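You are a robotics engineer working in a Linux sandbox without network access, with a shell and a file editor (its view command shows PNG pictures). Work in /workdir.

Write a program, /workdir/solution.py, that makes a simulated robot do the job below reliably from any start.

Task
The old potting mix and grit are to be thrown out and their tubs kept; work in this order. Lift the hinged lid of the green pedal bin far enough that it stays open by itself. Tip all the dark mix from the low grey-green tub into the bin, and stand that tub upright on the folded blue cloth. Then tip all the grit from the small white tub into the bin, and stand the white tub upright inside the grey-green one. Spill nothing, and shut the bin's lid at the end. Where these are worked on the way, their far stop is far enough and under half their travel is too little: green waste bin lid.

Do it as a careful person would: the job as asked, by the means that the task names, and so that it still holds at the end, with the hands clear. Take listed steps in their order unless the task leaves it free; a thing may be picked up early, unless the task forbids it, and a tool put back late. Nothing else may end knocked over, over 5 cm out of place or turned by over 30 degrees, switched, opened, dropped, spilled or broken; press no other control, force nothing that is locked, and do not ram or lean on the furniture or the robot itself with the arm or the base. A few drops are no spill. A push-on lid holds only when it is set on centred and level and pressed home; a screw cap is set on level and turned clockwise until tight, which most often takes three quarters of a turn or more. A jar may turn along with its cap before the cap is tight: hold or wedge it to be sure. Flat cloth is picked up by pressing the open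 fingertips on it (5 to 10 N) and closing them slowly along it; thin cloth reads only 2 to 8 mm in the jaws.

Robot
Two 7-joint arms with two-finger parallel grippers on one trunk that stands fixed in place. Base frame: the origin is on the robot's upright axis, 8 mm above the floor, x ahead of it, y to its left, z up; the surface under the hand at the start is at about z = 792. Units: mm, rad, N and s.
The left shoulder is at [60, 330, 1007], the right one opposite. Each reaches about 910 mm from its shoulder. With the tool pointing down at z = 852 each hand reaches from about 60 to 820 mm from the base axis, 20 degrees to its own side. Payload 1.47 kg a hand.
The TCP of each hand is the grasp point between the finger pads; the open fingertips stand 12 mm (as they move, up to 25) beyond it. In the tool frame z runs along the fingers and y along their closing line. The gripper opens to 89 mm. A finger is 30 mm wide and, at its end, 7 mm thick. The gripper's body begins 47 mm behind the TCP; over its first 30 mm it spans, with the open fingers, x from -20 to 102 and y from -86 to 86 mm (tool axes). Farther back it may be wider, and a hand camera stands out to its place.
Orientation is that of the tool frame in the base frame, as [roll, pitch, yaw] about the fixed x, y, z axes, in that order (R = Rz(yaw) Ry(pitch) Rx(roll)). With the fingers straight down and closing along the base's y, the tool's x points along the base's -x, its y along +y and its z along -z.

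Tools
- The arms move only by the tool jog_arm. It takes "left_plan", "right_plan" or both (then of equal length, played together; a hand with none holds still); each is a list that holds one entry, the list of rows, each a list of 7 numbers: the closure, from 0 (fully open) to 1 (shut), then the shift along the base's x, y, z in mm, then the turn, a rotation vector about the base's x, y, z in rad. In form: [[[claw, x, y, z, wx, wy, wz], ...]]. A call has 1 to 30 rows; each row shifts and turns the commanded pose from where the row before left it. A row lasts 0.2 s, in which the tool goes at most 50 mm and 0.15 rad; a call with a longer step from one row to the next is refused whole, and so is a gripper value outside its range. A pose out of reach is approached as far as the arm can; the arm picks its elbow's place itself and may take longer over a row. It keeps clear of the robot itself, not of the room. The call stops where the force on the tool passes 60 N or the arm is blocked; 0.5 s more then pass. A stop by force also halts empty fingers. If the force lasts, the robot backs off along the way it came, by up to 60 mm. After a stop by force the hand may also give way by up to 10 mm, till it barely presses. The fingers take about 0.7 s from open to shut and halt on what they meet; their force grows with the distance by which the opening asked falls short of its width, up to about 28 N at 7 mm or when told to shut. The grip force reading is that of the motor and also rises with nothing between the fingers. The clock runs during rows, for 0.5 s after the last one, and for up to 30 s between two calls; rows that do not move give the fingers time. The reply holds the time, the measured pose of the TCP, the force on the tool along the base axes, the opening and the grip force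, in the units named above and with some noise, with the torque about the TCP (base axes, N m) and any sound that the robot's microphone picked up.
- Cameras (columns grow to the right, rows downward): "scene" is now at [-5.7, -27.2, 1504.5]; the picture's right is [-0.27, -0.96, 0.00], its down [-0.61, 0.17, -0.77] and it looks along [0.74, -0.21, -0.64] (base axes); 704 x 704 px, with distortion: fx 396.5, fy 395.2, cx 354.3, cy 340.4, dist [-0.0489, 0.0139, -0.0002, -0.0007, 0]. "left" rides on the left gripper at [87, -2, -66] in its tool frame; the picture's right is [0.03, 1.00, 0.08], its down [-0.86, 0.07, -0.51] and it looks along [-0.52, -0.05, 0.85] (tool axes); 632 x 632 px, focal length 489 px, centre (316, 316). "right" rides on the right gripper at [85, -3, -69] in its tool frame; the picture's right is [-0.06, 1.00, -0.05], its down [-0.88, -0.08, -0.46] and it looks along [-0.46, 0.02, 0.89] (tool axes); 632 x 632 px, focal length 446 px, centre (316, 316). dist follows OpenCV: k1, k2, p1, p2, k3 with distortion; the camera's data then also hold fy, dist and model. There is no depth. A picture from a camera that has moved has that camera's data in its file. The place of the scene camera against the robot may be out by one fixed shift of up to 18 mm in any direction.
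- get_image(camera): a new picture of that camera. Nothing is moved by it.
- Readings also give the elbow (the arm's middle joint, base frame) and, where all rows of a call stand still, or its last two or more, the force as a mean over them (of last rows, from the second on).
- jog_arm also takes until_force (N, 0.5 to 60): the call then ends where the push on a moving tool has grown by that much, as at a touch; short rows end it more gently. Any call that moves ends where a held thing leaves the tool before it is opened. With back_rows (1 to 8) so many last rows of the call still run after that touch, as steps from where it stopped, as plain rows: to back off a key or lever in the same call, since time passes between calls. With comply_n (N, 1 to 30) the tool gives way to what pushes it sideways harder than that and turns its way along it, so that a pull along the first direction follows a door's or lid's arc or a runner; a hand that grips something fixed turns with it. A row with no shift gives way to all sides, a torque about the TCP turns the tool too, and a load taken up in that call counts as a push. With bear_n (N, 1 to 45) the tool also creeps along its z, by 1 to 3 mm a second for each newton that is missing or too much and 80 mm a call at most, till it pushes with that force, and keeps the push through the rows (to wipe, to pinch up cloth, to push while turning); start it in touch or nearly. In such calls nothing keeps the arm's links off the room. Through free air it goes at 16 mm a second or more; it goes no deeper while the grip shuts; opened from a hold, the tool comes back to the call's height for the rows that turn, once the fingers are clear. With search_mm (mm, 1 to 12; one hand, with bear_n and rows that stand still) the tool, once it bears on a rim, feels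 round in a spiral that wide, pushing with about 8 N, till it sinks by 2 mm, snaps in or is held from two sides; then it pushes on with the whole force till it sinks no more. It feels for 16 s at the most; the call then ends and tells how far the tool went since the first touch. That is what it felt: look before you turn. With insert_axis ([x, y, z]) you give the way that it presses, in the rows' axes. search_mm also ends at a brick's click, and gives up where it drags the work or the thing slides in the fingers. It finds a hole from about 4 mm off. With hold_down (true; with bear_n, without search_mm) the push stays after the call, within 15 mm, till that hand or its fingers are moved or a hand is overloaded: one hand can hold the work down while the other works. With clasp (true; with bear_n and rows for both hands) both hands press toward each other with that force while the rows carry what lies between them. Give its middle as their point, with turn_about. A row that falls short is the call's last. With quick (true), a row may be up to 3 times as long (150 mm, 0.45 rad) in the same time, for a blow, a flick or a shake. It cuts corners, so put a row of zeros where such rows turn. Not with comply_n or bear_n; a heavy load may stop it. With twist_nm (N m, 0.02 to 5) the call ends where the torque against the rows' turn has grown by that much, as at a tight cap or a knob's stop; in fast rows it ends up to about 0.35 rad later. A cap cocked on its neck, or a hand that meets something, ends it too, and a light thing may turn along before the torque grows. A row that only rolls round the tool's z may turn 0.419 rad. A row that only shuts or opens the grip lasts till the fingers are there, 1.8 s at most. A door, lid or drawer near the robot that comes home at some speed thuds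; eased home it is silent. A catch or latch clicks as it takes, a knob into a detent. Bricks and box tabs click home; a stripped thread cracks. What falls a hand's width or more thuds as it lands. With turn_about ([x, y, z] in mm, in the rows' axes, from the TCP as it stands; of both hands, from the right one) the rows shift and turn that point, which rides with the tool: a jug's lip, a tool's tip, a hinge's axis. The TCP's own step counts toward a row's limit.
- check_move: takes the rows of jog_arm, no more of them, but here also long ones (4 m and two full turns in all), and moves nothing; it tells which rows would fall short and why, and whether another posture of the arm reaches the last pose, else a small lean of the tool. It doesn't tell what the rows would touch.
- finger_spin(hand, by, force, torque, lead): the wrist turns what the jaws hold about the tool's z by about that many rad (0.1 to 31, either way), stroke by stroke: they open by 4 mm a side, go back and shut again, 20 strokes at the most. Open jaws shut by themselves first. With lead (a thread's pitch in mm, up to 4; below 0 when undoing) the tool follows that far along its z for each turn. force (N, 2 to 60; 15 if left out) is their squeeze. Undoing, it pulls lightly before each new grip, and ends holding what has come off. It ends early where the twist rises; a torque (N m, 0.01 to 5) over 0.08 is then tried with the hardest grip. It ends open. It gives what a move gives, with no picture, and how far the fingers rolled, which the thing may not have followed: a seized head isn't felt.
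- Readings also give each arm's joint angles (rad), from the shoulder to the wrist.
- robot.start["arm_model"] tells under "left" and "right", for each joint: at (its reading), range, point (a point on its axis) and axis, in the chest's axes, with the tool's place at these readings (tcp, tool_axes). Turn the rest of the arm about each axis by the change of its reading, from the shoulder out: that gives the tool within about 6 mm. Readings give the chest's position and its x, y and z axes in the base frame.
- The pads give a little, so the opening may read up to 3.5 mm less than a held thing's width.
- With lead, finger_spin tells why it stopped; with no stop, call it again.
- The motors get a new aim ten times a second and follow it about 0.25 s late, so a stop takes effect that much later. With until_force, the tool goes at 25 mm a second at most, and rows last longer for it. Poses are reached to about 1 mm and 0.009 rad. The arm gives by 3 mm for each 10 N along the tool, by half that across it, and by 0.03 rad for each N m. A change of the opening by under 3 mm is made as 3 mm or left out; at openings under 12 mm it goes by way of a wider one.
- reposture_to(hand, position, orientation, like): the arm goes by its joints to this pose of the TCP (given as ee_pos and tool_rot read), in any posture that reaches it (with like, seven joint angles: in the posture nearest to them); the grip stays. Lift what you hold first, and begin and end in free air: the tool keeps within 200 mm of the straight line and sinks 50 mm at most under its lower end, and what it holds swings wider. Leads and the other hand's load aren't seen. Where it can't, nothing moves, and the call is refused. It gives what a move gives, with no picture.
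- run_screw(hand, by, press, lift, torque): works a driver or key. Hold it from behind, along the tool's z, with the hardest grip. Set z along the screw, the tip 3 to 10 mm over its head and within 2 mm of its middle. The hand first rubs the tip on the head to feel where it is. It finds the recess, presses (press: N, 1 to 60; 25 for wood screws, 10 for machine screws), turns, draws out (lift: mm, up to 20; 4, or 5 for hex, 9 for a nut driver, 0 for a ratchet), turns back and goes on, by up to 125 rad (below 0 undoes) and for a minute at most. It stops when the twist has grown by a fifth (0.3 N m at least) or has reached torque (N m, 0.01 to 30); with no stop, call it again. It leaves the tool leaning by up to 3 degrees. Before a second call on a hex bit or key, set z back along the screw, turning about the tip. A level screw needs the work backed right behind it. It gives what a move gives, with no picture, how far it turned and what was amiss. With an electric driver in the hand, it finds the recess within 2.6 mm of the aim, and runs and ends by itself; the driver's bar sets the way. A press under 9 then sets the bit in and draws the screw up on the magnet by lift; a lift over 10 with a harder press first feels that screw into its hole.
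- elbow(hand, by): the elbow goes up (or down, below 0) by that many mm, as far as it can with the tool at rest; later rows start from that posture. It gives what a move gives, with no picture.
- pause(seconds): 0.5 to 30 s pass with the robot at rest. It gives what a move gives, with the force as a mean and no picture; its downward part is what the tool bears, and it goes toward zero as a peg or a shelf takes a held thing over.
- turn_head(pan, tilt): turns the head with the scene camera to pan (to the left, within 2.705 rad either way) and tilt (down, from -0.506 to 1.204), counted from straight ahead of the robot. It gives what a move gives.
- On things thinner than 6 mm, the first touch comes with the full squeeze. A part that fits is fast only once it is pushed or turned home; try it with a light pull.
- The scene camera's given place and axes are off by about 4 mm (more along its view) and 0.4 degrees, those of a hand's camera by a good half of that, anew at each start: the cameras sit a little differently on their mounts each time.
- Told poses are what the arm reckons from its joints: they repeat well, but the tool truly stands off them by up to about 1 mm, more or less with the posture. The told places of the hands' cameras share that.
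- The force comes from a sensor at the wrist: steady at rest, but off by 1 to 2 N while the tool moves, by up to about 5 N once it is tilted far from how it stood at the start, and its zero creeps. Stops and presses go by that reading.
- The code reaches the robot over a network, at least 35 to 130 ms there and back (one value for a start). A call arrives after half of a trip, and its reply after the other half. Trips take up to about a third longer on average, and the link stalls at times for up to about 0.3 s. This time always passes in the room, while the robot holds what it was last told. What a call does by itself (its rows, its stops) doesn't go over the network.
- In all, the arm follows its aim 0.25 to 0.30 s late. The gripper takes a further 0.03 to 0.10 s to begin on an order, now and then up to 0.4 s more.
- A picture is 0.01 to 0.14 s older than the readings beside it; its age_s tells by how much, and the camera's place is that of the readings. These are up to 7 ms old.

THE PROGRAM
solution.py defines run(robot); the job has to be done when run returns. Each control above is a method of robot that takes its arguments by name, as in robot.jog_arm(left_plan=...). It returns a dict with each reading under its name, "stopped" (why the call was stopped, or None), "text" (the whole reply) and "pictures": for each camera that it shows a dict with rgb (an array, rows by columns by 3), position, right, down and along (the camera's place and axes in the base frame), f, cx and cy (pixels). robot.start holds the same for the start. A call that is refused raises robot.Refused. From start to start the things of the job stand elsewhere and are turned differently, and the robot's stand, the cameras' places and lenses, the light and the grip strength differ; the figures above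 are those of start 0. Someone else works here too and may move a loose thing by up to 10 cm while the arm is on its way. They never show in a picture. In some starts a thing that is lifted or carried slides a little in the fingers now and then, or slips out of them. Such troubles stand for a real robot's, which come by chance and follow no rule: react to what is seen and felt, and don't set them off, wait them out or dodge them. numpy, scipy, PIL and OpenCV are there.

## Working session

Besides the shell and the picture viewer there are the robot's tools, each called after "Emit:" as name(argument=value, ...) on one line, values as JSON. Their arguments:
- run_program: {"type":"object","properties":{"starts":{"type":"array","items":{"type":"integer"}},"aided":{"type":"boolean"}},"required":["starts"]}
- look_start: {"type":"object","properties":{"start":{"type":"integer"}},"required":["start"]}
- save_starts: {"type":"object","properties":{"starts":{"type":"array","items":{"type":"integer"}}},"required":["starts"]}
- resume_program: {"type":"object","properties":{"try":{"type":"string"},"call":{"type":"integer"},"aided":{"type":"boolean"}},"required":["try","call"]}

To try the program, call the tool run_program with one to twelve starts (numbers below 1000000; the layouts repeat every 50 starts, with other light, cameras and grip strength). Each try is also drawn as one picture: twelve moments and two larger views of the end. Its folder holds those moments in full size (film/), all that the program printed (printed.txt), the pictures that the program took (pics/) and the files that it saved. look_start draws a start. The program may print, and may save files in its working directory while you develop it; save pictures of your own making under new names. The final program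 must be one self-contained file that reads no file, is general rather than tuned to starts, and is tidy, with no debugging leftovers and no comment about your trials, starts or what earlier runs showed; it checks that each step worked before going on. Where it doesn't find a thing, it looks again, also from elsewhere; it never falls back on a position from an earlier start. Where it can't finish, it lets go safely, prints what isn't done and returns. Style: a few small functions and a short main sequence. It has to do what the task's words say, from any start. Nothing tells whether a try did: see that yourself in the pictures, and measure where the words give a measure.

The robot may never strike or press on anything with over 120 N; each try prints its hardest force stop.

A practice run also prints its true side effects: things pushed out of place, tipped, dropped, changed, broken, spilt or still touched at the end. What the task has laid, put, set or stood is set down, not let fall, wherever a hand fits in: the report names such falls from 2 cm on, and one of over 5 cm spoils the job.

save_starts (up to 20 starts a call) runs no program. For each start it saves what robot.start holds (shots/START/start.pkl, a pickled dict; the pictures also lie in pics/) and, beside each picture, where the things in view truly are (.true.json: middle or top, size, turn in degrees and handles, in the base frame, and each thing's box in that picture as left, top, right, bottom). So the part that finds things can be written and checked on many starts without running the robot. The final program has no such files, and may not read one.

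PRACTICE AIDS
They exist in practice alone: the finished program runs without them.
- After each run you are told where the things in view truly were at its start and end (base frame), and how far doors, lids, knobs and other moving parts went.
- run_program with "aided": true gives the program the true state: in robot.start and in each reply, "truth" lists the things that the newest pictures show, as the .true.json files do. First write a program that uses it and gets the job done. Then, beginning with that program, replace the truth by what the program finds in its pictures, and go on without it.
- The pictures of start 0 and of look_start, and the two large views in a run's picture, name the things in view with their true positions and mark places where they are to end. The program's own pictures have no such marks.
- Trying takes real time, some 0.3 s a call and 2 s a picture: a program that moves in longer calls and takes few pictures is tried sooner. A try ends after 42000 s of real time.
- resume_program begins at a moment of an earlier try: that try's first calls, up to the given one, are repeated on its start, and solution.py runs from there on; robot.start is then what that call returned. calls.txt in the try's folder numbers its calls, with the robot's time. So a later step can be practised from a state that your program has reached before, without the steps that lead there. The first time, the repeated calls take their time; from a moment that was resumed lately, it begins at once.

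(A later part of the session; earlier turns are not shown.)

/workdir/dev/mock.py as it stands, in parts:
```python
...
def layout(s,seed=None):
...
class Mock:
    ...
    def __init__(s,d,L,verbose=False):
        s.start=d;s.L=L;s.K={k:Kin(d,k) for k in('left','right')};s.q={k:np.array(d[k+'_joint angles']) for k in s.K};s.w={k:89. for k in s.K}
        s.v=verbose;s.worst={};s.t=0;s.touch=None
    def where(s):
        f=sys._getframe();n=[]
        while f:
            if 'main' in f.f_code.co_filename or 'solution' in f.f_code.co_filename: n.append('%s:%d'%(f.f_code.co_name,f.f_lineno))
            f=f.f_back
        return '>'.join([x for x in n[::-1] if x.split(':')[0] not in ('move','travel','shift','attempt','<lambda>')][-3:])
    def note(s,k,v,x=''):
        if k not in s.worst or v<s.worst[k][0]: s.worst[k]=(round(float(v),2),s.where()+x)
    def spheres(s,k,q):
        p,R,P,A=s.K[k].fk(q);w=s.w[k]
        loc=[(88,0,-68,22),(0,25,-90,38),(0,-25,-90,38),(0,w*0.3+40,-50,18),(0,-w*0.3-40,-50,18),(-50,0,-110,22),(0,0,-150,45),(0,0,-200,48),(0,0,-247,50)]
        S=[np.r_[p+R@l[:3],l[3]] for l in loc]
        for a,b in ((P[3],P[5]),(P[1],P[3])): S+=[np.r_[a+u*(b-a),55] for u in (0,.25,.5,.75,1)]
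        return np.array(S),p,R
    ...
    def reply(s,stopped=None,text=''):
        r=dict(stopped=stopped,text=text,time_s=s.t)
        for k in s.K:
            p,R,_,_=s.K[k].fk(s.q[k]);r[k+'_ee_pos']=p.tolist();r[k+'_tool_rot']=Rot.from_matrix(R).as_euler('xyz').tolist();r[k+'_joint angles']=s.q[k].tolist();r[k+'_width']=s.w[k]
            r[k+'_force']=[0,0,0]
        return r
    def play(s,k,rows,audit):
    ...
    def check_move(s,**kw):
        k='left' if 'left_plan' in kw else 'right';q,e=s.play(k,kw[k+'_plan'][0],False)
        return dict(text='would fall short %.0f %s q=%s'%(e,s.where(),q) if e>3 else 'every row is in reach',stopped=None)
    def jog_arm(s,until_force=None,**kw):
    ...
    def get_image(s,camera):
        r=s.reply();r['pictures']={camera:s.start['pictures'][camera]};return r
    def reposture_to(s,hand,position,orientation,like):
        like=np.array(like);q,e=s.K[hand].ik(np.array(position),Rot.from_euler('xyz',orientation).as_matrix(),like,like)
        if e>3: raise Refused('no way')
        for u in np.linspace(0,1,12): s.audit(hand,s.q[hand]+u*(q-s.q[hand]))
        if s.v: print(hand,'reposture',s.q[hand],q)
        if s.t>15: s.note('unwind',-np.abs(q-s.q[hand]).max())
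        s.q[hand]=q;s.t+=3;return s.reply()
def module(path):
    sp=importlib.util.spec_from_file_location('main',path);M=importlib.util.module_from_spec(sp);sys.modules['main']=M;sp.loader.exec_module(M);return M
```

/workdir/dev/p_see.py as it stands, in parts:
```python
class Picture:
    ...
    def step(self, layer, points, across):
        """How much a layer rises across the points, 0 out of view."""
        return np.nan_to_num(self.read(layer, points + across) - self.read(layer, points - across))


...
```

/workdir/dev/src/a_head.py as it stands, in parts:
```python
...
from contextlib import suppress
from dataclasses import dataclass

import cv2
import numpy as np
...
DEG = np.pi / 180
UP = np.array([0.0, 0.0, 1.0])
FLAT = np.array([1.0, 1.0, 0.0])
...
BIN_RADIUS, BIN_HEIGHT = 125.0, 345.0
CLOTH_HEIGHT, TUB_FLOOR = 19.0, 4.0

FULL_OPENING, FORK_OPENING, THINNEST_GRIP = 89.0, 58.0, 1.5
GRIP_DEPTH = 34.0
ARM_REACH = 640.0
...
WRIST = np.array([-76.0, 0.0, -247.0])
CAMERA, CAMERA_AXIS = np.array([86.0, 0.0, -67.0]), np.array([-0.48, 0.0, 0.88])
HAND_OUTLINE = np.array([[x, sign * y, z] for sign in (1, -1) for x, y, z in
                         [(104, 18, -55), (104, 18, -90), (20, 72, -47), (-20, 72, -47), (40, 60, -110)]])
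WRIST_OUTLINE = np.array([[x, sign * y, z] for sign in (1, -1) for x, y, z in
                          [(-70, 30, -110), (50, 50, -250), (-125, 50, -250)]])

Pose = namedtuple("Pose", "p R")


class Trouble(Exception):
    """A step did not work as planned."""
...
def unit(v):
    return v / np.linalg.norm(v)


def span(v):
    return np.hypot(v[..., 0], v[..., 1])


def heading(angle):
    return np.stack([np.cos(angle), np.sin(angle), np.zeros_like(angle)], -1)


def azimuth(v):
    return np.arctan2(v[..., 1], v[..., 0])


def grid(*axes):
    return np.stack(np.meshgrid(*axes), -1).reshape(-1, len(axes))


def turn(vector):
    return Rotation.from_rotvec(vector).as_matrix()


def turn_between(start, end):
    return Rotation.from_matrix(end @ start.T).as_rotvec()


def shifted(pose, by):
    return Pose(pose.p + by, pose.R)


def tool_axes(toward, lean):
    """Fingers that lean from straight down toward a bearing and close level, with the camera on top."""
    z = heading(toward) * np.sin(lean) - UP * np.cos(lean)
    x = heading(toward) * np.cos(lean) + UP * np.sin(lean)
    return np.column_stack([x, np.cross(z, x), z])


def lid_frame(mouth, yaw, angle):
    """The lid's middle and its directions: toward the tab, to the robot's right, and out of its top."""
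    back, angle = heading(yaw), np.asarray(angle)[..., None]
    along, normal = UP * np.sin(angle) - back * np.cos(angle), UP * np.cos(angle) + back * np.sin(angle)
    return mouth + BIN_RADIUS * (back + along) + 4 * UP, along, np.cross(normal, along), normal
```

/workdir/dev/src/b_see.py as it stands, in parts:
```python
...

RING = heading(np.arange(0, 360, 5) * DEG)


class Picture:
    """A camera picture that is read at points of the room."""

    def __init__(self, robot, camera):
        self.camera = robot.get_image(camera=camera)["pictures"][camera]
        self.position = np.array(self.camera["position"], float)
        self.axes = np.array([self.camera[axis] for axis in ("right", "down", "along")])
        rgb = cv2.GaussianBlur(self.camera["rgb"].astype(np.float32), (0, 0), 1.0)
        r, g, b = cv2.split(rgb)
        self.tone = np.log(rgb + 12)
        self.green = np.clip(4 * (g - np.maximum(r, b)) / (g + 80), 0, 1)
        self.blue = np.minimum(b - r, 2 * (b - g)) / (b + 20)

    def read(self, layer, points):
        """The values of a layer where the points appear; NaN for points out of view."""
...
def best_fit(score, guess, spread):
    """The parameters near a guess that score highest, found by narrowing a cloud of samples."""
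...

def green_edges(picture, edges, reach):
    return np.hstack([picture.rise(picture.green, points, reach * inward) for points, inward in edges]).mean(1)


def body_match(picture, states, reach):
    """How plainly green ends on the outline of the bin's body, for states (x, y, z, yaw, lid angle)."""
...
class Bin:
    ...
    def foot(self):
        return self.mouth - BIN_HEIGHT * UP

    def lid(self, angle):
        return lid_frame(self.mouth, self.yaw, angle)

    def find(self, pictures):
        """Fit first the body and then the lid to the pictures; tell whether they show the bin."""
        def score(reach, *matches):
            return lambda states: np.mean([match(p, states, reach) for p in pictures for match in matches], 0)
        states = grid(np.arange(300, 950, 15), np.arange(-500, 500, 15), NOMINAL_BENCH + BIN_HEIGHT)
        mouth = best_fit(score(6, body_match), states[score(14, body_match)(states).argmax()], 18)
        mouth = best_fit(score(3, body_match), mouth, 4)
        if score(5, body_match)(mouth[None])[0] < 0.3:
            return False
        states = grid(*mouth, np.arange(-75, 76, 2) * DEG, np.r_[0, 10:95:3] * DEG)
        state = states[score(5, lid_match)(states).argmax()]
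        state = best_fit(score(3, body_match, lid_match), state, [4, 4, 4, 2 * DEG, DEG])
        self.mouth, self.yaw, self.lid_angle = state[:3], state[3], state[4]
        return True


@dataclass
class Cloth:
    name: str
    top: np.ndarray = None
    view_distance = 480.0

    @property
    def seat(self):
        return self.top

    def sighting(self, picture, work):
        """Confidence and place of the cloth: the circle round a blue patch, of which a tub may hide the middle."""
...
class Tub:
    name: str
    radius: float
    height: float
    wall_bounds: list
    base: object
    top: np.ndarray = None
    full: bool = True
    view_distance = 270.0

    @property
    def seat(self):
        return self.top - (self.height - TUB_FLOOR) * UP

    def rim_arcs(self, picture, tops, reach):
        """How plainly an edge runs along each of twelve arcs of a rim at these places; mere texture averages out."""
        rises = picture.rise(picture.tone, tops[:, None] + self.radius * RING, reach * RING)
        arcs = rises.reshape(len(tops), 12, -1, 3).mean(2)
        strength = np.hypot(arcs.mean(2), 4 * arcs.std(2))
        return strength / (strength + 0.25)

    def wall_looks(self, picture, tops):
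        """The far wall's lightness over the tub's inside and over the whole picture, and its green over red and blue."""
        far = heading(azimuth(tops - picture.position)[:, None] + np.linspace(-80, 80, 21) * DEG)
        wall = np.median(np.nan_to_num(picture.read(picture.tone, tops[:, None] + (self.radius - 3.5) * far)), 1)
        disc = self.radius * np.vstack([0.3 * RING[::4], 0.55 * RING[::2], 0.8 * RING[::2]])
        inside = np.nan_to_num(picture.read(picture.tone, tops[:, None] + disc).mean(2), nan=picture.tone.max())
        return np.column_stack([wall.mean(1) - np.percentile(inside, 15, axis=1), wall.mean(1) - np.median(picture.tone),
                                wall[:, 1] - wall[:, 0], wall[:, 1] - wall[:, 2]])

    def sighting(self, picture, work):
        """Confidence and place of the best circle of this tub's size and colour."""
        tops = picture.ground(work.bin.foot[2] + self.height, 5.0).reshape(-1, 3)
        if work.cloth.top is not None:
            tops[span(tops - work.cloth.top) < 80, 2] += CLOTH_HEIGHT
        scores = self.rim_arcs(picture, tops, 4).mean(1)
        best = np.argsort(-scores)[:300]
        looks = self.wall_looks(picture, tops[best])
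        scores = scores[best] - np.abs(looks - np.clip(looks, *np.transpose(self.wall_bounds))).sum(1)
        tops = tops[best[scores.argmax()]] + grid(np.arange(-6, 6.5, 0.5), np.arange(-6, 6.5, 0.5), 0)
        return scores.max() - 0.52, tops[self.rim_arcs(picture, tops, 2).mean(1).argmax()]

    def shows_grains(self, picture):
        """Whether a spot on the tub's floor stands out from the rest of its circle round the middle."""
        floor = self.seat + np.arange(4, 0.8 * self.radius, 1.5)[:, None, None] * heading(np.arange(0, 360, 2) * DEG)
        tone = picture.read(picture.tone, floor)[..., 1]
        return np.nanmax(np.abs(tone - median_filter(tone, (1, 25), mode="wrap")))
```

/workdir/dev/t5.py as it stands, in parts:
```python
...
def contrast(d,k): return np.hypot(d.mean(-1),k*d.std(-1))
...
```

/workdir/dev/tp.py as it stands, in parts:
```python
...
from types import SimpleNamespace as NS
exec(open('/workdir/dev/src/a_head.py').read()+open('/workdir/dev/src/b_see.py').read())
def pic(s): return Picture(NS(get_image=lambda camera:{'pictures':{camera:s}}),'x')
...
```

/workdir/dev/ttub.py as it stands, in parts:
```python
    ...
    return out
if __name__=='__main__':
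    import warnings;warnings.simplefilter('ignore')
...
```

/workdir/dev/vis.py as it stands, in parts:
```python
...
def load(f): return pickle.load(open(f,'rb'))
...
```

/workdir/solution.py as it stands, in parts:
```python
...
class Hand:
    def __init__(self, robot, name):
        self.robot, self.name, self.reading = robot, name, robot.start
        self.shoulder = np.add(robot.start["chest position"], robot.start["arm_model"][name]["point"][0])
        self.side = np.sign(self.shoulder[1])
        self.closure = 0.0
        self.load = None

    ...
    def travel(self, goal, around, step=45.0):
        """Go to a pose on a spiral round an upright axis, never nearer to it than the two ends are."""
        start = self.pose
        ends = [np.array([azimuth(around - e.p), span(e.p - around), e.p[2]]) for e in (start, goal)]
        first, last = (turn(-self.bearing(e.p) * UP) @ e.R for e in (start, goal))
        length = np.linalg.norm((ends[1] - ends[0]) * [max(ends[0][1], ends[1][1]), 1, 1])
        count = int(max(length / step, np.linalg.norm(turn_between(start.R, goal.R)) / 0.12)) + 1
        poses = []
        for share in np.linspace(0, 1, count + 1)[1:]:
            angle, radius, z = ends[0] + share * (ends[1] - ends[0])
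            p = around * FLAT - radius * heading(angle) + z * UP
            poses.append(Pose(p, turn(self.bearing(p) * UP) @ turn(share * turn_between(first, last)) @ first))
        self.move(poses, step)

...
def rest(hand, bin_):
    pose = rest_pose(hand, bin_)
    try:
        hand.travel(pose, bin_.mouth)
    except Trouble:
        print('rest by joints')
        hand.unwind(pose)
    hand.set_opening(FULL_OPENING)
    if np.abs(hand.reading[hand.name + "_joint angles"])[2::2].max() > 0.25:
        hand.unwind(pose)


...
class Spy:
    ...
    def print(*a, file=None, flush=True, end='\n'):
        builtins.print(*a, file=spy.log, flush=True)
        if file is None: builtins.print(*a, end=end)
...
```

```bash
cd /workdir/dev/src && python3 - <<'E'
p='b_see.py';s=open(p).read()
i=s.index('    def rim_arcs');j=s.index('    def wall_looks')
s=s[:i]+'''    def rim_arcs(self, picture, tops, reach):
        """How plainly an edge follows each of twelve arcs of a rim at these places, from 0 to 1."""
        inner, outer = (picture.read(picture.tone, tops[:, None] + radius * RING).reshape(len(tops), 12, -1, 3)
                        for radius in (self.radius - reach, self.radius + reach))
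        across = contrast((inner - outer).mean(2))
        along = sum(contrast(np.diff(side, axis=2)).mean(2) for side in (inner, outer))
        return np.nan_to_num(across / (across + along + 0.1))

'''+s[j:]
i=s.index('        scores = self.rim_arcs(picture, tops, 4)');j=s.index('    def shows_grains')
s=s[:i]+'''        scores = self.rim_arcs(picture, tops, 4).mean(1)
        likely = np.argsort(-scores)[:300]
        looks = self.wall_looks(picture, tops[likely])
        off_colour = np.abs(looks - np.clip(looks, *np.transpose(self.wall_bounds))).sum(1)
        best = np.argmax(scores[likely] - off_colour)
        tops = tops[likely[best]] + NEARBY
        scores = self.rim_arcs(picture, tops, 2).mean(1) - off_colour[best]
        return scores.max() - 0.53, tops[scores.argmax()]

    def still_there(self, picture):
        """Whether a picture from close by shows a quarter of the rim where it was."""
        return np.sort(self.rim_arcs(picture, self.top + NEARBY, 2))[:, -3:].mean(1).max() > 0.56

'''+s[j:]
s=s.replace('mode="wrap")))','mode="wrap"))) > 0.27')
s=s.replace('''RING = heading(np.arange(0, 360, 5) * DEG)
''','''RING = heading(np.arange(0, 360, 5) * DEG)
NEARBY = grid(np.arange(-8, 9), np.arange(-8, 9), 0)
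''')
s=s.replace('''def green_edges(''','''def contrast(change):
    """The size of a change of tone, in which hue counts more than lightness."""
    return np.hypot(change.mean(-1), 4 * change.std(-1))


def green_edges(''')
s=s.replace('''        return True


@dataclass
class Cloth''','''        return True

    def follow(self, picture):
        """Take up a shift of the bin on the bench; tell whether it is seen with its mouth uncovered."""
        for reach, spread in ((12, 50), (4, 6)):
            self.mouth = best_fit(lambda mouths: body_match(picture, mouths, reach), self.mouth, spread * FLAT)
        covered = picture.read(picture.green, self.mouth + 70 * RING).mean() > 0.3
        return body_match(picture, self.mouth[None], 5)[0] > 0.25 and not covered


@dataclass
class Cloth''')
s=s.replace('    full: bool = True\n','    pours: int = 0\n    empty: bool = False\n')
open(p,'w').write(s)
E
cat > c_act.py <<'E'
# ---------------------------------------------------------------- the arms

class Hand:
    def __init__(self, robot, name):
        self.robot, self.name, self.reading = robot, name, robot.start
        self.shoulder = np.add(robot.start["chest position"], robot.start["arm_model"][name]["point"][0])
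        self.side = np.sign(self.shoulder[1])
        self.closure = 0.0
        self.load = None

    @property
    def pose(self):
        return Pose(np.array(self.reading[self.name + "_ee_pos"]),
                    Rotation.from_euler("xyz", self.reading[self.name + "_tool_rot"]).as_matrix())

    def bearing(self, point):
        return azimuth(point - self.shoulder)

    def stretch(self, pose):
        return np.linalg.norm(pose.p + pose.R @ WRIST - self.shoulder)

    def look(self):
        return Picture(self.robot, self.name)

    def plans(self, poses, step):
        """Arguments for the calls that lead through the poses, by at most one step a row."""
        rows, last = [], self.pose
        for pose in poses:
            change = np.r_[pose.p - last.p, turn_between(last.R, pose.R)]
            count = int(max(np.linalg.norm(change[:3]) / step, np.linalg.norm(change[3:]) / 0.145)) + 1
            rows += [[self.closure, *(change / count).tolist()]] * count
            last = pose
        return [{self.name + "_plan": [rows[i:i + 30]]} for i in range(0, len(rows), 30)]

    def jog(self, **arguments):
        self.reading = self.robot.jog_arm(**arguments)
        if self.load and self.reading[self.name + "_width"] < THINNEST_GRIP:
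            self.load = None
            raise Trouble("the tub is not in the fingers")
        return self.reading["stopped"]

    def move(self, poses, step):
        for plan in self.plans(poses, step):
            if "fall short" in self.robot.check_move(**plan)["text"]:
                raise Trouble(f"a pose is out of the {self.name} arm's reach")
            if self.jog(**plan):
                raise Trouble(self.reading["stopped"])

    def shift(self, by, step=20):
        self.move([shifted(self.pose, by)], step)

    def feel(self, by, force):
        """Creep along; tell whether a touch of that force came on the way."""
        return any(self.jog(until_force=force, **plan) for plan in self.plans([shifted(self.pose, by)], 2.5))

    def set_opening(self, width):
        self.closure = 1 - width / FULL_OPENING
        self.jog(**{self.name + "_plan": [[[self.closure, 0, 0, 0, 0, 0, 0]]]})

    def travel(self, goal, around, step=45):
        """Go to a pose on a spiral round an upright axis, never nearer to it than the two ends are."""
        start = self.pose
        begin, end = (np.array([azimuth(around - e.p), span(around - e.p), e.p[2]]) for e in (start, goal))
        first, last = (turn(-self.bearing(e.p) * UP) @ e.R for e in (start, goal))
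        length = np.linalg.norm((end - begin) * [max(begin[1], end[1]), 1, 1])
        count = int(max(length / step, np.linalg.norm(turn_between(start.R, goal.R)) / 0.12)) + 1
        poses = []
        for share in np.arange(1, count + 1) / count:
            angle, radius, z = begin + share * (end - begin)
            p = around * FLAT - radius * heading(angle) + z * UP
            poses.append(Pose(p, turn(self.bearing(p) * UP) @ turn(share * turn_between(first, last)) @ first))
        self.move(poses, step)

    def unwind(self, pose, wrist_bend):
        """Go to a pose by the joints, ending with the elbow up and the arm untwisted."""
        like = [float(-self.side * self.bearing(pose.p)), -0.8, 0.0, 2.3, 0.0, wrist_bend, 0.0]
        self.reading = self.robot.reposture_to(hand=self.name, position=pose.p.tolist(), like=like,
                                               orientation=Rotation.from_matrix(pose.R).as_euler("xyz").tolist())


def rest(hand, bin_):
    """Draw the open hand back, clear of the work, with its camera on the bin."""
    toward = hand.bearing(bin_.mouth)
    pose = Pose(hand.shoulder * FLAT + 230 * heading(toward) + (bin_.mouth[2] + 180) * UP, tool_axes(toward, 77 * DEG))
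    if np.linalg.norm(hand.pose.p - pose.p) < 20:
        return
    with suppress(Trouble):
        hand.travel(pose, bin_.mouth)
    twist = np.abs(hand.reading[hand.name + "_joint angles"])[2::2].max()
    if twist > 0.25 or np.linalg.norm(hand.pose.p - pose.p) > 20:
        hand.unwind(pose, 0.7)
    hand.set_opening(FULL_OPENING)


def roomy_pose(hand, bin_, point, offset):
    """The tool's pose at an offset from a point, swung round it so that the arm has room."""
    def cost(pose):
        outline = pose.p + np.vstack([HAND_OUTLINE, WRIST_OUTLINE]) @ pose.R.T
        gap = span(outline - bin_.mouth).min() - BIN_RADIUS
        return 5 * max(0, 35 - gap) + 2 * max(0, 220 - hand.stretch(pose))
    straight = hand.bearing(point) + np.arctan2(offset.p[1], span(point - hand.shoulder))
    swings = {skew: turn((straight + skew * DEG) * UP) for skew in range(-90, 91, 5)}
    poses = {skew: Pose(point + swing @ offset.p, swing @ offset.R) for skew, swing in swings.items()}
    return poses[min(poses, key=lambda skew: abs(skew) + cost(poses[skew]))]


def stance(hand, bin_, point):
    """How far the fingers lean at a point, and which side of it (1 for left) lies away from the bin."""
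    lean = np.interp(span(point - hand.shoulder), [400, 650, 780, 860], [22, 32, 38, 52]) * DEG
    return lean, 1 if hand.bearing(point) > hand.bearing(bin_.mouth) else -1


# ---------------------------------------------------------------- finding the things

class Work:
    """The robot's hands and what it knows of the things."""

    def __init__(self, robot):
        self.robot = robot
        self.hands = Hand(robot, "left"), Hand(robot, "right")
        self.bin = Bin()
        self.cloth = Cloth("blue cloth")
        self.mix = Tub("grey-green tub", 67.0, 62.0, [(0.2, 2), (-1, 0.2), (-0.1, 0.25), (-0.05, 0.3)], self.cloth)
        self.grit = Tub("white tub", 41.5, 75.0, [(0.5, 3), (0, 1.5), (-0.2, 0.15), (-0.1, 0.25)], self.mix)

    def other(self, hand):
        return self.hands[hand is self.hands[0]]

    def hand_at(self, point):
        """The hand on the same side of the bin as the point."""
        return self.hands[int(point[1] < self.bin.mouth[1])]

    def hand_for(self, point):
        """The hand on the cloth's side if it gets to the point past the bin, else the other one."""
        hand = self.hand_at(point if self.cloth.top is None else self.cloth.top)
        before, beyond, _ = (self.bin.mouth - point) * [1, hand.side, 0]
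        return hand if beyond < np.clip(before + 60, 0, 230) else self.other(hand)

    def relay_spot(self, hand):
        """A place on the bench, on this hand's side, that the other hand reaches too."""
        return self.bin.foot + [-160, hand.side * 180, 0]


def see_bin(work):
    """Measure the bin with both hands' cameras; where they do not show it, look round with the head first."""
    if work.bin.mouth is None:
        for hand in work.hands:
            hand.unwind(Pose(hand.shoulder + [280, 0, 250], tool_axes(0.0, 20 * DEG)), 1.5)
    for pan in (0.0, 0.5, -0.5, 0.0):
        if work.bin.mouth is not None:
            for hand in work.hands:
                rest(hand, work.bin)
            if work.bin.find([hand.look() for hand in work.hands]):
                return
        work.robot.turn_head(pan=pan, tilt=0.7)
        work.bin.find([Picture(work.robot, "scene")])
    raise Trouble("the bin is not in sight")


def view(work, hand, point, distance):
    """A picture of a point from above."""
    rest(work.other(hand), work.bin)
    lean, side = stance(hand, work.bin, point)
    R = tool_axes(0.0, lean)
    offset = Pose([0, 40 * side, 0] - R @ (CAMERA + distance * CAMERA_AXIS), R)
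    hand.closure = 0.0
    hand.travel(roomy_pose(hand, work.bin, point, offset), work.bin.mouth)
    return hand.look()


def notice(work, thing, pictures):
    """Note where the pictures show a thing, or that its place is unknown."""
    confidence, top = max((thing.sighting(picture, work) for picture in pictures), key=lambda found: found[0])
    thing.top = top if confidence > 0 else None
    return confidence > 0


def locate(work, thing):
    """Measure a thing from close above and return that picture; search both sides of the bin if it is not there."""
    lookouts = [(-30, 350), (-170, 270), (100, 380), (-100, 500)]
    while True:
        if thing.top is not None:
            picture = view(work, work.hand_for(thing.top), thing.top, thing.view_distance)
            if notice(work, thing, [picture]):
                return picture
        if not lookouts:
            raise Trouble(f"the {thing.name} is not in sight")
        ahead, aside = lookouts.pop(0)
        pictures = [view(work, hand, work.bin.foot + [ahead, hand.side * aside, 0], 570) for hand in work.hands]
        for missing in (work.cloth, work.mix, work.grit):
            if missing.top is None:
                notice(work, missing, pictures)


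# ---------------------------------------------------------------- the lid

def push_pose(hand, bin_, angle, radius=135.0):
    """Shut fingertips against the lid's underside, that far from its middle toward the tab."""
    middle, along, _, _ = bin_.lid(angle)
    tip = middle + radius * along
    toward = np.clip(hand.bearing(tip), bin_.yaw - 50 * DEG, bin_.yaw + 50 * DEG)
    R = tool_axes(toward, np.interp(angle / DEG, [0, 94], [72, 94]) * DEG)
    return Pose(tip - R @ [15, 0, 23], R)


def fork_pose(hand, bin_, angle, out=0.0):
    """Parted fingers round the lid's edge, from the side; the one under the lid slides out to the tab as it sinks."""
    middle, along, right, normal = bin_.lid(angle)
    degrees = angle / DEG
    skew, lean = (np.interp(degrees, [15, 94], ends) * DEG for ends in ([72, 50], [72, 82]))
    z = tool_axes(bin_.yaw - hand.side * skew, lean)[:, 2]
    across = unit(normal - (normal @ z) * z)
    y = -hand.side * across
    around = np.interp(degrees, [6, 14, 30, 70], [-3, 8, 45, 85]) * DEG
    radius = np.interp(degrees, [6, 14, 30, 70], [146, 105, 85, 72]) + out
    tip = middle + radius * (np.cos(around) * along - hand.side * np.sin(around) * right) - 2 * normal
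    return Pose(tip + FORK_OPENING / 2 * across - 20 * z, np.column_stack([np.cross(y, z), y, z]))


def raise_lid(work):
    bin_ = work.bin

    def strain(hand):
        shut, upright = push_pose(hand, bin_, 0.0), push_pose(hand, bin_, 94 * DEG)
        skew = abs(hand.bearing(shut.p) - bin_.yaw) / DEG
        return skew + 3 * max(0, hand.stretch(upright) - 610) + max(0, 230 - hand.stretch(shut))

    def before_tab(gap, height):
        pose = push_pose(hand, bin_, bin_.lid_angle)
        return shifted(pose, height * UP - gap * unit(pose.R[:, 2] * FLAT))

    hand = min(work.hands, key=strain)
    hand.closure = 1.0
    hand.travel(before_tab(70, 90), bin_.mouth)
    if not bin_.find([each.look() for each in work.hands]):
        raise Trouble("the bin is not in sight")
    hand.move([before_tab(50, -20), before_tab(0, -20)], 20)
    arc = [push_pose(hand, bin_, angle) for angle in np.linspace(bin_.lid_angle, 92.5 * DEG, 30)]
    hand.move([pose for pose in arc if hand.stretch(pose) < ARM_REACH], 20)
    if hand.stretch(arc[-1]) >= ARM_REACH:
        hand.shift(-40 * heading(bin_.yaw))
        hand.move([push_pose(hand, bin_, degrees * DEG, 75) for degrees in (76, 92)], 20)
    hand.shift(-80 * hand.pose.R[:, 2], 40)


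def lower_lid(work):
    bin_ = work.bin
    back, angle = heading(bin_.yaw), min(bin_.lid_angle, 88 * DEG)
    hand = min(work.hands, key=lambda each: each.stretch(fork_pose(each, bin_, angle)))
    hand.set_opening(FORK_OPENING)
    beside = fork_pose(hand, bin_, angle, out=70)
    hand.travel(shifted(beside, -100 * back), bin_.mouth)
    hand.move([beside] + [fork_pose(hand, bin_, each) for each in np.linspace(angle, 0, 40)], 15)
    hand.feel(-70 * UP, 4)
    hand.move([shifted(hand.pose, 22 * UP), shifted(hand.pose, 22 * UP - 60 * back)], 20)


# ---------------------------------------------------------------- the tubs

def pinch(hand, bin_, tub):
    """The tool's offset from the rim's middle for a grip on the wall, on the side away from the bin."""
    lean, side = stance(hand, bin_, tub.top)
    R = tool_axes(0.0, lean)
    lowest, foremost = R @ [-15, 0, 24], R @ [15, 0, 24]
    front, rear = foremost[0], lowest[0] - GRIP_DEPTH * np.tan(lean)
    bulge = (front - rear) ** 2 / (8 * tub.radius)
    return Pose(np.array([-(front + rear) / 2, side * (tub.radius - 1 - bulge / 2), -lowest[2] - GRIP_DEPTH]), R)


def pick(hand, bin_, tub):
    """Pinch the wall; the inner finger goes down in touch with it, so that no grain gets between."""
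    grip = pinch(hand, bin_, tub)
    pose = roomy_pose(hand, bin_, tub.top, grip)
    hand.set_opening(30)
    hand.move([shifted(pose, 85 * UP), shifted(pose, 48 * UP)], 20)
    if not tub.still_there(hand.look()) or hand.feel(-31 * UP, 6) or not tub.still_there(hand.look()):
        raise Trouble(f"the {tub.name} is no longer where it was seen")
    hand.set_opening(12)
    hand.shift(6 * unit((pose.p - tub.top) * FLAT), 3)
    hand.feel(-17 * UP, 8)
    hand.load = Load(tub, grip, origin=tub.top - tub.height * UP)
    hand.set_opening(0)
    hand.shift(60 * UP, 12)


def pour_pose(hand, bin_, share):
    """The held tub over the bin's mouth, rolled away from the fingers by a share of the whole tip."""
    tub, grip, _ = hand.load
    toward, held = hand.bearing(bin_.mouth), np.arccos(-grip.R[2, 2])
    least, most = max(held, min(held + 14 * DEG, 46 * DEG)), min(held + 25 * DEG, 60 * DEG)
    lean = np.interp(share, [0, 0.25, 0.5, 1], [least, most, most, least])
    R = turn(heading(toward) * np.sign(grip.p[1]) * 133 * DEG * share) @ tool_axes(toward, lean)
    tub_axes = R @ grip.R.T
    axis, offset = tub_axes[:, 2], tub_axes @ grip.p
    below = max(tub.radius * span(axis) + tub.height * max(axis[2], 0), -(offset + HAND_OUTLINE @ R.T)[:, 2].min())
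    short, clearance = np.interp(share, [0, 0.3], [25, 0]), np.interp(share, [0, 0.3], [65, 28])
    return Pose(bin_.mouth - 15 * axis * FLAT - short * heading(toward) + (below + clearance) * UP + offset, R)


def pour(work, hand):
    bin_ = work.bin
    near = pour_pose(hand, bin_, 0).p - 240 * heading(hand.bearing(bin_.mouth))
    near = Pose(near, turn(hand.bearing(near) * UP) @ hand.load.grip.R)
    hand.travel(near, bin_.mouth, 30)
    if not bin_.follow(work.other(hand).look()):
        raise Trouble("the bin does not stand open")
    arc = [pour_pose(hand, bin_, share) for share in np.linspace(0, 1, 51)]
    try:
        hand.move(arc[:1], 25)
        hand.move(arc[1:] + 5 * arc[-1:], 25)
        hand.load.tub.pours += 1
    finally:
        reached = np.argmin([np.linalg.norm(turn_between(hand.pose.R, pose.R)) for pose in arc])
        hand.move(arc[reached::-2] + [near], 25)


def stand(hand, bin_, spot):
    """Lower the held tub until it bears on the spot, and only then let go."""
    tub, grip, _ = hand.load
    pose = roomy_pose(hand, bin_, spot + tub.height * UP, grip)
    pose = shifted(pose, 5 * unit((spot - pose.p) * FLAT))  # a held tub's foot sags toward the fingers
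    hand.travel(shifted(pose, 110 * UP), bin_.mouth, 30)
    if not hand.feel(-145 * UP, 6) or hand.pose.p[2] > pose.p[2] + 35:
        hand.move([shifted(pose, 130 * UP)], 20)
        raise Trouble(f"the {tub.name} found no footing at the right height")
    hand.load, tub.top = None, spot + tub.height * UP
    hand.set_opening(22)
    hand.shift(60 * UP, 15)


# ---------------------------------------------------------------- the job
# A step looks first. It returns True if its part is done, else it acts, and its next call checks the outcome.

def open_bin(work):
    see_bin(work)
    if work.bin.lid_angle > LID_STAYS_OPEN:
        return True
    raise_lid(work)
    return False


def put_away(work, tub, slack=24.0):
    """Tip a tub out and stand it on the middle of its base; one that is across the bin from it is passed on."""
    if work.bin.lid_angle <= LID_STAYS_OPEN and not open_bin(work):
        return False
    if tub.base is work.cloth:
        locate(work, work.cloth)
    elif not put_away(work, tub.base, slack=50.0):
        return False
    picture = locate(work, tub)
    if tub.pours and not tub.empty:
        tub.empty = tub.pours == MOST_POURS or not tub.shows_grains(picture)
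    if tub.empty and span(tub.top - tub.base.top) < slack:
        return True
    hand = work.hand_for(tub.top)
    if hand.name == picture.name:
        pick(hand, work.bin, tub)
        if not tub.empty:
            pour(work, hand)
        stand(hand, work.bin, tub.base.seat if hand is work.hand_for(tub.base.top) else work.relay_spot(hand))
    return False


def shut_bin(work):
    see_bin(work)
    if work.bin.lid_angle < LID_SHUT:
        return True
    lower_lid(work)
    return False


def back_off(work):
    """Set down what is held, draw both hands clear and look at the bin anew."""
    for hand in work.hands:
        for spot in (hand.load.origin, work.relay_spot(hand)) if hand.load else ():
            with suppress(Trouble):
                if hand.load:
                    stand(hand, work.bin, spot)
        if hand.load:
            raise Trouble(f"there is no place to set the {hand.load.tub.name} down")
        with suppress(Trouble):
            if hand.pose.p[2] < work.bin.foot[2] + 150:
                hand.set_opening(30)
                hand.shift(80 * UP)
            elif span(hand.pose.p - work.bin.mouth) < BIN_RADIUS + 60:
                hand.shift(-100 * hand.pose.R[:, 2])
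    see_bin(work)


def achieve(work, step):
    """Repeat a step until it sees that it is done."""
    for _ in range(MOST_ROUNDS):
        try:
            if step(work):
                return True
        except (Trouble, work.robot.Refused) as trouble:
            print("Trouble:", trouble)
            back_off(work)
    back_off(work)
    return False


def run(robot):
    work = Work(robot)
    steps = {"open the bin": open_bin,
             "tip out the grey-green tub and stand it on the cloth": partial(put_away, tub=work.mix),
             "tip out the white tub and stand it in the grey-green one": partial(put_away, tub=work.grit),
             "shut the bin": shut_bin}
    to_do = list(steps)
    try:
        while to_do and achieve(work, steps[to_do[0]]):
            to_do.pop(0)
    except (Trouble, robot.Refused) as trouble:
        print("Giving up:", trouble)
    print("Not done: " + "; ".join(to_do) if to_do else "Done.")
E
python3 - <<'E'
p='a_head.py';s=open(p).read()
s=s.replace('from dataclasses import dataclass\n','from dataclasses import dataclass\nfrom functools import partial\n')
s=s.replace('CLOTH_HEIGHT, TUB_FLOOR = 19.0, 4.0\n','LID_SHUT, LID_STAYS_OPEN = 5 * DEG, 80 * DEG\nCLOTH_HEIGHT, TUB_FLOOR = 19.0, 4.0\nMOST_ROUNDS, MOST_POURS = 8, 3\n')
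s=s.replace('Pose = namedtuple("Pose", "p R")\n','Pose = namedtuple("Pose", "p R")\nLoad = namedtuple("Load", "tub grip origin")\n')
s=s.replace('''                         [(104, 18, -55), (104, 18, -90), (20, 72, -47), (-20, 72, -47), (40, 60, -110)]])''','''                         [(0, 45, 12), (104, 18, -55), (104, 18, -90), (20, 72, -47), (-20, 72, -47), (40, 60, -110)]])''')
open(p,'w').write(s)
p='b_see.py';s=open(p).read()
s=s.replace('''    def __init__(self, robot, camera):
        self.camera = robot.get_image(camera=camera)["pictures"][camera]
''','''    def __init__(self, robot, name):
        self.name, self.camera = name, robot.get_image(camera=name)["pictures"][name]
''')
open(p,'w').write(s)
E
cd .. && cat > build.sh <<'E'
#!/bin/bash
cd /workdir/dev; cat src/a_head.py src/b_see.py src/c_act.py > main2.py
if [ "$1" = final ]; then cp main2.py ../solution.py; elif [ "$1" = dev ]; then cat main2.py harness2.py > ../solution.py; fi
E
chmod +x build.sh; ./build.sh
cat > mock2.py <<'E'
from mock import *
from types import SimpleNamespace as NS
M=module('/workdir/dev/main2.py')
class Mock2(Mock):
    def turn_head(s,**k): return s.reply()
    def audit(s,k,q):
        Mock.audit(s,k,q);h=s.work.hands[k=='right'];p,R,_,_=s.K[k].fk(q)
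        if h.load:
            t,g,_=h.load;A=R@g.R.T;c=p-A@g.p
            if A[2,2]>.9 and c[2]-t.height-25<s.L['mouth'][2]: s.note('tub-bin',M.span(c-s.L['mouth'])-125-t.radius-min(0,M.span(h.load.origin-s.L['mouth'])-125-t.radius-30))
        if s.L['lid']>1 and '_lid' not in s.where():
            S,_,_=s.spheres(k,q);mid,al,ri,no=M.lid_frame(s.L['mouth'],np.array(s.L['yaw']),D(94))
            if h.load: S=np.vstack([S]+[np.c_[c+(M.RING[::6]*r-[0,0,z])@A.T,np.zeros(12)] for r,z in((t.radius,0),(t.radius*.85,t.height))])
            d=(S[:,:3]-mid)@np.array([al,ri,no]).T;s.note('lid',(np.hypot(np.maximum(0,np.hypot(d[:,0],d[:,1])-130),d[:,2])-S[:,3]).min())
    def jog_arm(s,until_force=None,**kw):
        k='left' if 'left_plan' in kw else 'right';rows=kw[k+'_plan'][0];assert len(rows)<=30;w=s.where();stop=None
        if until_force and 'lower_lid' in w: rows=rows[:17];stop='touch'
        if until_force and 'stand' in w and len(rows)<30: rows=rows[:15];stop='touch'
        s.q[k],e=s.play(k,rows,True);s.t+=.6
        if s.v: print(k,w,s.K[k].fk(s.q[k])[0].round(),s.q[k])
        return s.reply(stop)
O={k:getattr(M,k) for k in('Work','raise_lid','lower_lid','stand')}
def one(a,v=False):
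    s,seed=a;d,L=layout(s,seed);r=Mock2(d,L,v);L['lid']=0.;msg=[];rng=np.random.default_rng(seed*77+s);moved=[not seed]
    def find(b,p): b.mouth=L['mouth'];b.yaw=np.float64(L['yaw']);b.lid_angle=L['lid'];return True
    key=lambda t:'mix' if t.radius>50 else 'grit'
    M.Bin.find=find;M.Bin.follow=lambda b,p:True;M.Picture=lambda robot,name:NS(name=name)
    M.Cloth.sighting=lambda c,p,w:(1,L['cloth']);M.Tub.sighting=lambda t,p,w:(1,L[key(t)]);M.Tub.still_there=lambda t,p:True;M.Tub.shows_grains=lambda t,p:seed and rng.random()<.25
    def Work(robot): r.work=O['Work'](robot);return r.work
    def raise_lid(w): O['raise_lid'](w);L['lid']=D(94)
    def lower_lid(w):
        try: O['lower_lid'](w)
        finally: L['lid']=0.
    def stand(h,b,spot):
        t=h.load.tub;O['stand'](h,b,spot);L[key(t)]=t.top
        if not moved[0] and h.name=='left':
            for _ in range(30):
                p=t.top+heading(rng.uniform(0,7))*rng.uniform(50,100)
                if M.span(p-b.mouth)>185 and p[0]>b.mouth[0]-250: L['grit']=p;moved[0]=True;break
    M.Work,M.raise_lid,M.lower_lid,M.stand=Work,raise_lid,lower_lid,stand;M.print=lambda *a:msg.append(' '.join(map(str,a)))
    cm=r.check_move
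    def check_move(**k):
        x=cm(**k)
        if 'fall short' in x['text']: msg.append(x['text'])
        return x
    r.check_move=check_move
    M.run(r)
    return a,[m for m in msg if m!='Done.' and 'Trouble' not in m][:2]+[m for m in msg if 'Not done' in m],r.worst,r.t
if __name__=='__main__':
    if len(sys.argv)>2: print(one((int(sys.argv[1]),int(sys.argv[2])),True));sys.exit()
    from multiprocessing import Pool
    R=Pool(2).map(one,[(s,int(sys.argv[1])) for s in range(38)])
    for a,msg,w,t in R:
        if msg: print(a,msg)
    for k in R[0][2]:
        print(k,[(w[k][0],a[0],w[k][1]) for a,m,w,t in sorted([x for x in R if k in x[2]],key=lambda x:x[2][k][0])[:3]])
    print('t',np.median([x[3] for x in R]))
E
sed -i "s/not in ('move','travel','shift','attempt','<lambda>')\]\[-3:\]/not in ('move','travel','shift','attempt','<lambda>','jog','<genexpr>','feel','run','achieve','unwind','set_opening')][-2:]/" mock.py; time python3 mock2.py 0
```

```text
(0, 0) ['would fall short 17 put_away:657>stand:619 q=[ 0.6  -1.94  0.26  3.05 -0.16  1.72  0.87]', 'would fall short 15 put_away:657>stand:619 q=[ 0.6  -1.94  0.26  3.05 -0.16  1.72  0.87]', 'Not done: tip out the white tub and stand it in the grey-green one; shut the bin']
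bin [(12.87, 3, 'put_away:656>pour:607#7'), (12.87, 13, 'put_away:656>pour:607#7'), (12.87, 15, 'put_away:656>pour:607#7')]
bench [(69.11, 1, 'put_away:654>pick:577'), (77.93, 26, 'put_away:654>pick:579'), (78.25, 16, 'put_away:657>stand:619')]
arms [(26.5, 10, 'put_away:654>pick:571'), (33.57, 13, 'locate:480>view:464'), (34.86, 37, 'put_away:654>pick:571')]
mast [(26.8, 0, 'locate:480>view:464'), (28.55, 33, 'put_away:657>stand:619'), (35.36, 10, 'put_away:656>pour:607')]
j57 [(0.46, 0, 'open_bin:632>see_bin:445'), (0.46, 1, 'open_bin:632>see_bin:445'), (0.46, 2, 'open_bin:632>see_bin:445')]
fold [(0.03, 9, 'put_away:657>stand:619'), (0.03, 20, 'put_away:657>stand:619'), (0.04, 3, 'put_away:657>stand:619')]
stretch [(0.77, 1, 'open_bin:635>raise_lid:536'), (0.92, 24, 'put_away:656>pour:611'), (0.95, 4, 'put_away:656>pour:611')]
j [(0.03, 16, 'put_away:657>stand:619'), (0.13, 0, 'locate:480>view:464'), (0.13, 1, 'shut_bin:665>lower_lid:550')]
jump [(-0.45, 0, 'see_bin:449>rest:385'), (-0.24, 1, 'locate:480>view:464'), (-0.2, 15, 'put_away:657>stand:625')]
lid [(32.52, 30, 'put_away:656>pour:607'), (32.65, 5, 'put_away:656>pour:607'), (32.76, 20, 'put_away:656>pour:607')]
tub-bin [(29.15, 20, 'put_away:656>pour:601'), (36.8, 10, 'put_away:656>pour:601'), (41.11, 4, 'put_away:656>pour:601')]
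unwind [(-0.6, 0, 'see_bin:449>rest:388'), (-0.58, 20, 'see_bin:449>rest:388'), (-0.54, 14, 'see_bin:449>rest:388')]
t 252.39999999999503
real	0m50.649s
user	1m36.843s
sys	0m0.241s
```

```bash
cd /workdir/dev && python3 - <<'E'
p='src/c_act.py';s=open(p).read()
i=s.index('    def travel');j=s.index('    def unwind')
s=s[:i]+'''    def travel(self, goal, bin_, step=45):
        """Go to a pose on a line that bends round the hand's own shoulder and round the bin."""
        start = self.pose
        first, last = (turn(-self.bearing(end.p) * UP) @ end.R for end in (start, goal))
        count = int(max(np.linalg.norm(goal.p - start.p) / step, np.linalg.norm(turn_between(start.R, goal.R)) / 0.12))
        poses = []
        for share in np.linspace(0, 1, count + 3)[1:-1]:
            p = start.p + share * (goal.p - start.p)
            for axis, berth in ((self.shoulder, 280), (bin_.mouth, 290)):
                least = min(berth, span(start.p - axis) + 200 * share, span(goal.p - axis) + 200 * (1 - share))
                p = p + max(0, least - span(p - axis)) * unit((p - axis) * FLAT)
            poses.append(Pose(p, turn(self.bearing(p) * UP) @ turn(share * turn_between(first, last)) @ first))
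        self.move(poses + [goal], step)

'''+s[j:]
import re
s=re.sub(r'(hand\.travel\(.*(?:bin_|work\.bin))\.mouth',r'\1',s)
open(p,'w').write(s)
E
grep -n 'travel(' src/c_act.py; ./build.sh; for k in 0 1 2; do python3 mock2.py $k; done
```

```text
60:    def travel(self, goal, bin_, step=45):
88:        hand.travel(pose, bin_)
167:    hand.travel(roomy_pose(hand, work.bin, point, offset), work.bin)
234:    hand.travel(before_tab(70, 90), bin_)
252:    hand.travel(shifted(beside, -100 * back), bin_)
304:    hand.travel(near, bin_, 30)
322:    hand.travel(shifted(pose, 110 * UP), bin_, 30)
bin [(12.87, 3, 'put_away:656>pour:607#7'), (12.87, 13, 'put_away:656>pour:607#7'), (12.87, 15, 'put_away:656>pour:607#7')]
bench [(69.11, 1, 'put_away:654>pick:577'), (77.93, 26, 'put_away:654>pick:579'), (78.4, 27, 'put_away:654>pick:579')]
arms [(26.5, 10, 'put_away:654>pick:571'), (33.57, 13, 'locate:480>view:464'), (34.86, 37, 'put_away:654>pick:571')]
mast [(34.56, 10, 'put_away:656>pour:611'), (72.0, 37, 'put_away:656>pour:601'), (73.18, 13, 'locate:480>view:464')]
j57 [(0.46, 0, 'open_bin:632>see_bin:445'), (0.46, 1, 'open_bin:632>see_bin:445'), (0.46, 2, 'open_bin:632>see_bin:445')]
fold [(0.07, 36, 'open_bin:635>raise_lid:534'), (0.08, 21, 'open_bin:635>raise_lid:534'), (0.09, 20, 'open_bin:635>raise_lid:534')]
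stretch [(0.77, 1, 'open_bin:635>raise_lid:536'), (0.92, 24, 'put_away:656>pour:611'), (0.95, 4, 'put_away:656>pour:611')]
j [(0.09, 1, 'shut_bin:665>lower_lid:550'), (0.21, 4, 'shut_bin:665>lower_lid:550'), (0.33, 10, 'see_bin:449>rest:385')]
jump [(-0.27, 15, 'put_away:657>stand:625'), (-0.21, 14, 'shut_bin:665>lower_lid:552'), (-0.2, 20, 'see_bin:449>rest:385')]
unwind [(-0.57, 14, 'see_bin:449>rest:388'), (-0.51, 20, 'see_bin:449>rest:388'), (-0.34, 30, 'see_bin:449>rest:388')]
lid [(32.52, 30, 'put_away:656>pour:607'), (32.65, 5, 'put_away:656>pour:607'), (32.76, 20, 'put_away:656>pour:607')]
tub-bin [(33.76, 20, 'put_away:656>pour:601'), (33.98, 12, 'put_away:656>pour:601'), (34.09, 10, 'put_away:656>pour:601')]
t 252.39999999999503
(4, 1) ['would fall short 73 see_bin:449>rest:385 q=[ 2.29  1.   -3.05  2.17 -1.81 -1.63  1.96]']
(31, 1) ['would fall short 71 see_bin:449>rest:385 q=[ 2.3   0.99 -3.05  2.17 -1.81 -1.64  1.96]']
bin [(-8.05, 31, 'see_bin:449>rest:388#3'), (5.27, 4, 'see_bin:449>rest:388#3'), (12.87, 2, 'put_away:656>pour:607#7')]
bench [(77.81, 1, 'put_away:654>pick:577'), (77.93, 26, 'put_away:654>pick:579'), (78.4, 27, 'put_away:654>pick:579')]
arms [(26.5, 10, 'put_away:654>pick:571'), (33.57, 13, 'locate:480>view:464'), (35.74, 11, 'put_away:654>pick:571')]
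mast [(44.3, 10, 'put_away:656>pour:611'), (71.71, 25, 'put_away:654>pick:571'), (71.74, 21, 'put_away:657>stand:619')]
j57 [(0.39, 35, 'shut_bin:665>lower_lid:551'), (0.46, 0, 'open_bin:632>see_bin:445'), (0.46, 1, 'open_bin:632>see_bin:445')]
fold [(0.1, 13, 'open_bin:635>raise_lid:534'), (0.1, 36, 'open_bin:635>raise_lid:534'), (0.11, 0, 'open_bin:635>raise_lid:534')]
stretch [(0.43, 1, 'put_away:656>pour:606'), (0.79, 34, 'put_away:656>pour:611'), (0.92, 24, 'put_away:656>pour:611')]
j [(0.0, 4, 'shut_bin:665>lower_lid:551'), (0.08, 31, 'shut_bin:665>lower_lid:551'), (0.19, 10, 'see_bin:449>rest:385')]
jump [(-0.28, 1, 'put_away:656>pour:611'), (-0.23, 4, 'shut_bin:665>lower_lid:549'), (-0.19, 35, 'shut_bin:665>lower_lid:550')]
unwind [(-2.38, 4, 'see_bin:449>rest:388'), (-2.08, 31, 'see_bin:449>rest:388'), (-0.56, 21, 'see_bin:449>rest:388')]
lid [(22.69, 23, 'put_away:656>pour:607'), (32.43, 0, 'put_away:656>pour:607'), (32.44, 32, 'put_away:656>pour:607')]
tub-bin [(33.8, 20, 'put_away:656>pour:601'), (34.09, 10, 'put_away:656>pour:601'), (34.18, 4, 'put_away:656>pour:601')]
t 300.09999999999343
(30, 2) ['would fall short 24 open_bin:635>raise_lid:536 q=[-2.63 -0.33  3.05  1.25  1.02 -0.14 -1.  ]', 'would fall short 24 open_bin:635>raise_lid:536 q=[-2.63 -0.33  3.05  1.25  1.02 -0.14 -1.  ]', 'Not done: open the bin; tip out the grey-green tub and stand it on the cloth; tip out the white tub and stand it in the grey-green one; shut the bin']
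(31, 2) ['would fall short 4 put_away:656>pour:606 q=[ 0.58  0.64  0.01  0.46  0.06  1.38 -0.1 ]', 'would fall short 4 put_away:656>pour:611 q=[ 0.58 -0.2  -0.01  1.46 -0.    1.47  0.  ]']
bin [(12.87, 3, 'put_away:656>pour:607#7'), (12.87, 6, 'put_away:656>pour:607#7'), (12.87, 13, 'put_away:656>pour:607#7')]
bench [(77.62, 1, 'put_away:654>pick:577'), (77.93, 26, 'put_away:654>pick:579'), (78.4, 27, 'put_away:654>pick:579')]
arms [(5.88, 10, 'put_away:656>pour:607'), (24.34, 13, 'put_away:656>pour:607'), (34.86, 37, 'put_away:654>pick:571')]
mast [(34.56, 10, 'put_away:656>pour:611'), (71.93, 37, 'put_away:656>pour:601'), (72.76, 11, 'put_away:656>pour:601')]
j57 [(0.24, 12, 'shut_bin:665>lower_lid:551'), (0.46, 0, 'open_bin:632>see_bin:445'), (0.46, 1, 'open_bin:632>see_bin:445')]
fold [(0.07, 13, 'open_bin:635>raise_lid:534'), (0.09, 20, 'open_bin:635>raise_lid:534'), (0.12, 16, 'put_away:657>stand:619')]
stretch [(0.46, 1, 'put_away:656>pour:606'), (0.79, 34, 'put_away:656>pour:611'), (0.82, 26, 'put_away:656>pour:606')]
j [(0.21, 4, 'shut_bin:665>lower_lid:550'), (0.24, 10, 'see_bin:449>rest:385'), (0.27, 31, 'shut_bin:665>lower_lid:550')]
jump [(-0.61, 19, 'open_bin:635>raise_lid:540'), (-0.5, 24, 'see_bin:449>rest:385'), (-0.37, 4, 'see_bin:449>rest:385')]
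unwind [(-0.68, 19, 'see_bin:449>rest:388'), (-0.61, 12, 'see_bin:449>rest:388'), (-0.46, 36, 'see_bin:449>rest:388')]
lid [(24.95, 0, 'put_away:656>pour:611'), (27.44, 25, 'put_away:656>pour:611'), (32.44, 19, 'put_away:656>pour:607')]
tub-bin [(33.76, 20, 'put_away:656>pour:601'), (33.9, 3, 'put_away:656>pour:601'), (33.97, 11, 'put_away:656>pour:601')]
t 300.5999999999934
```

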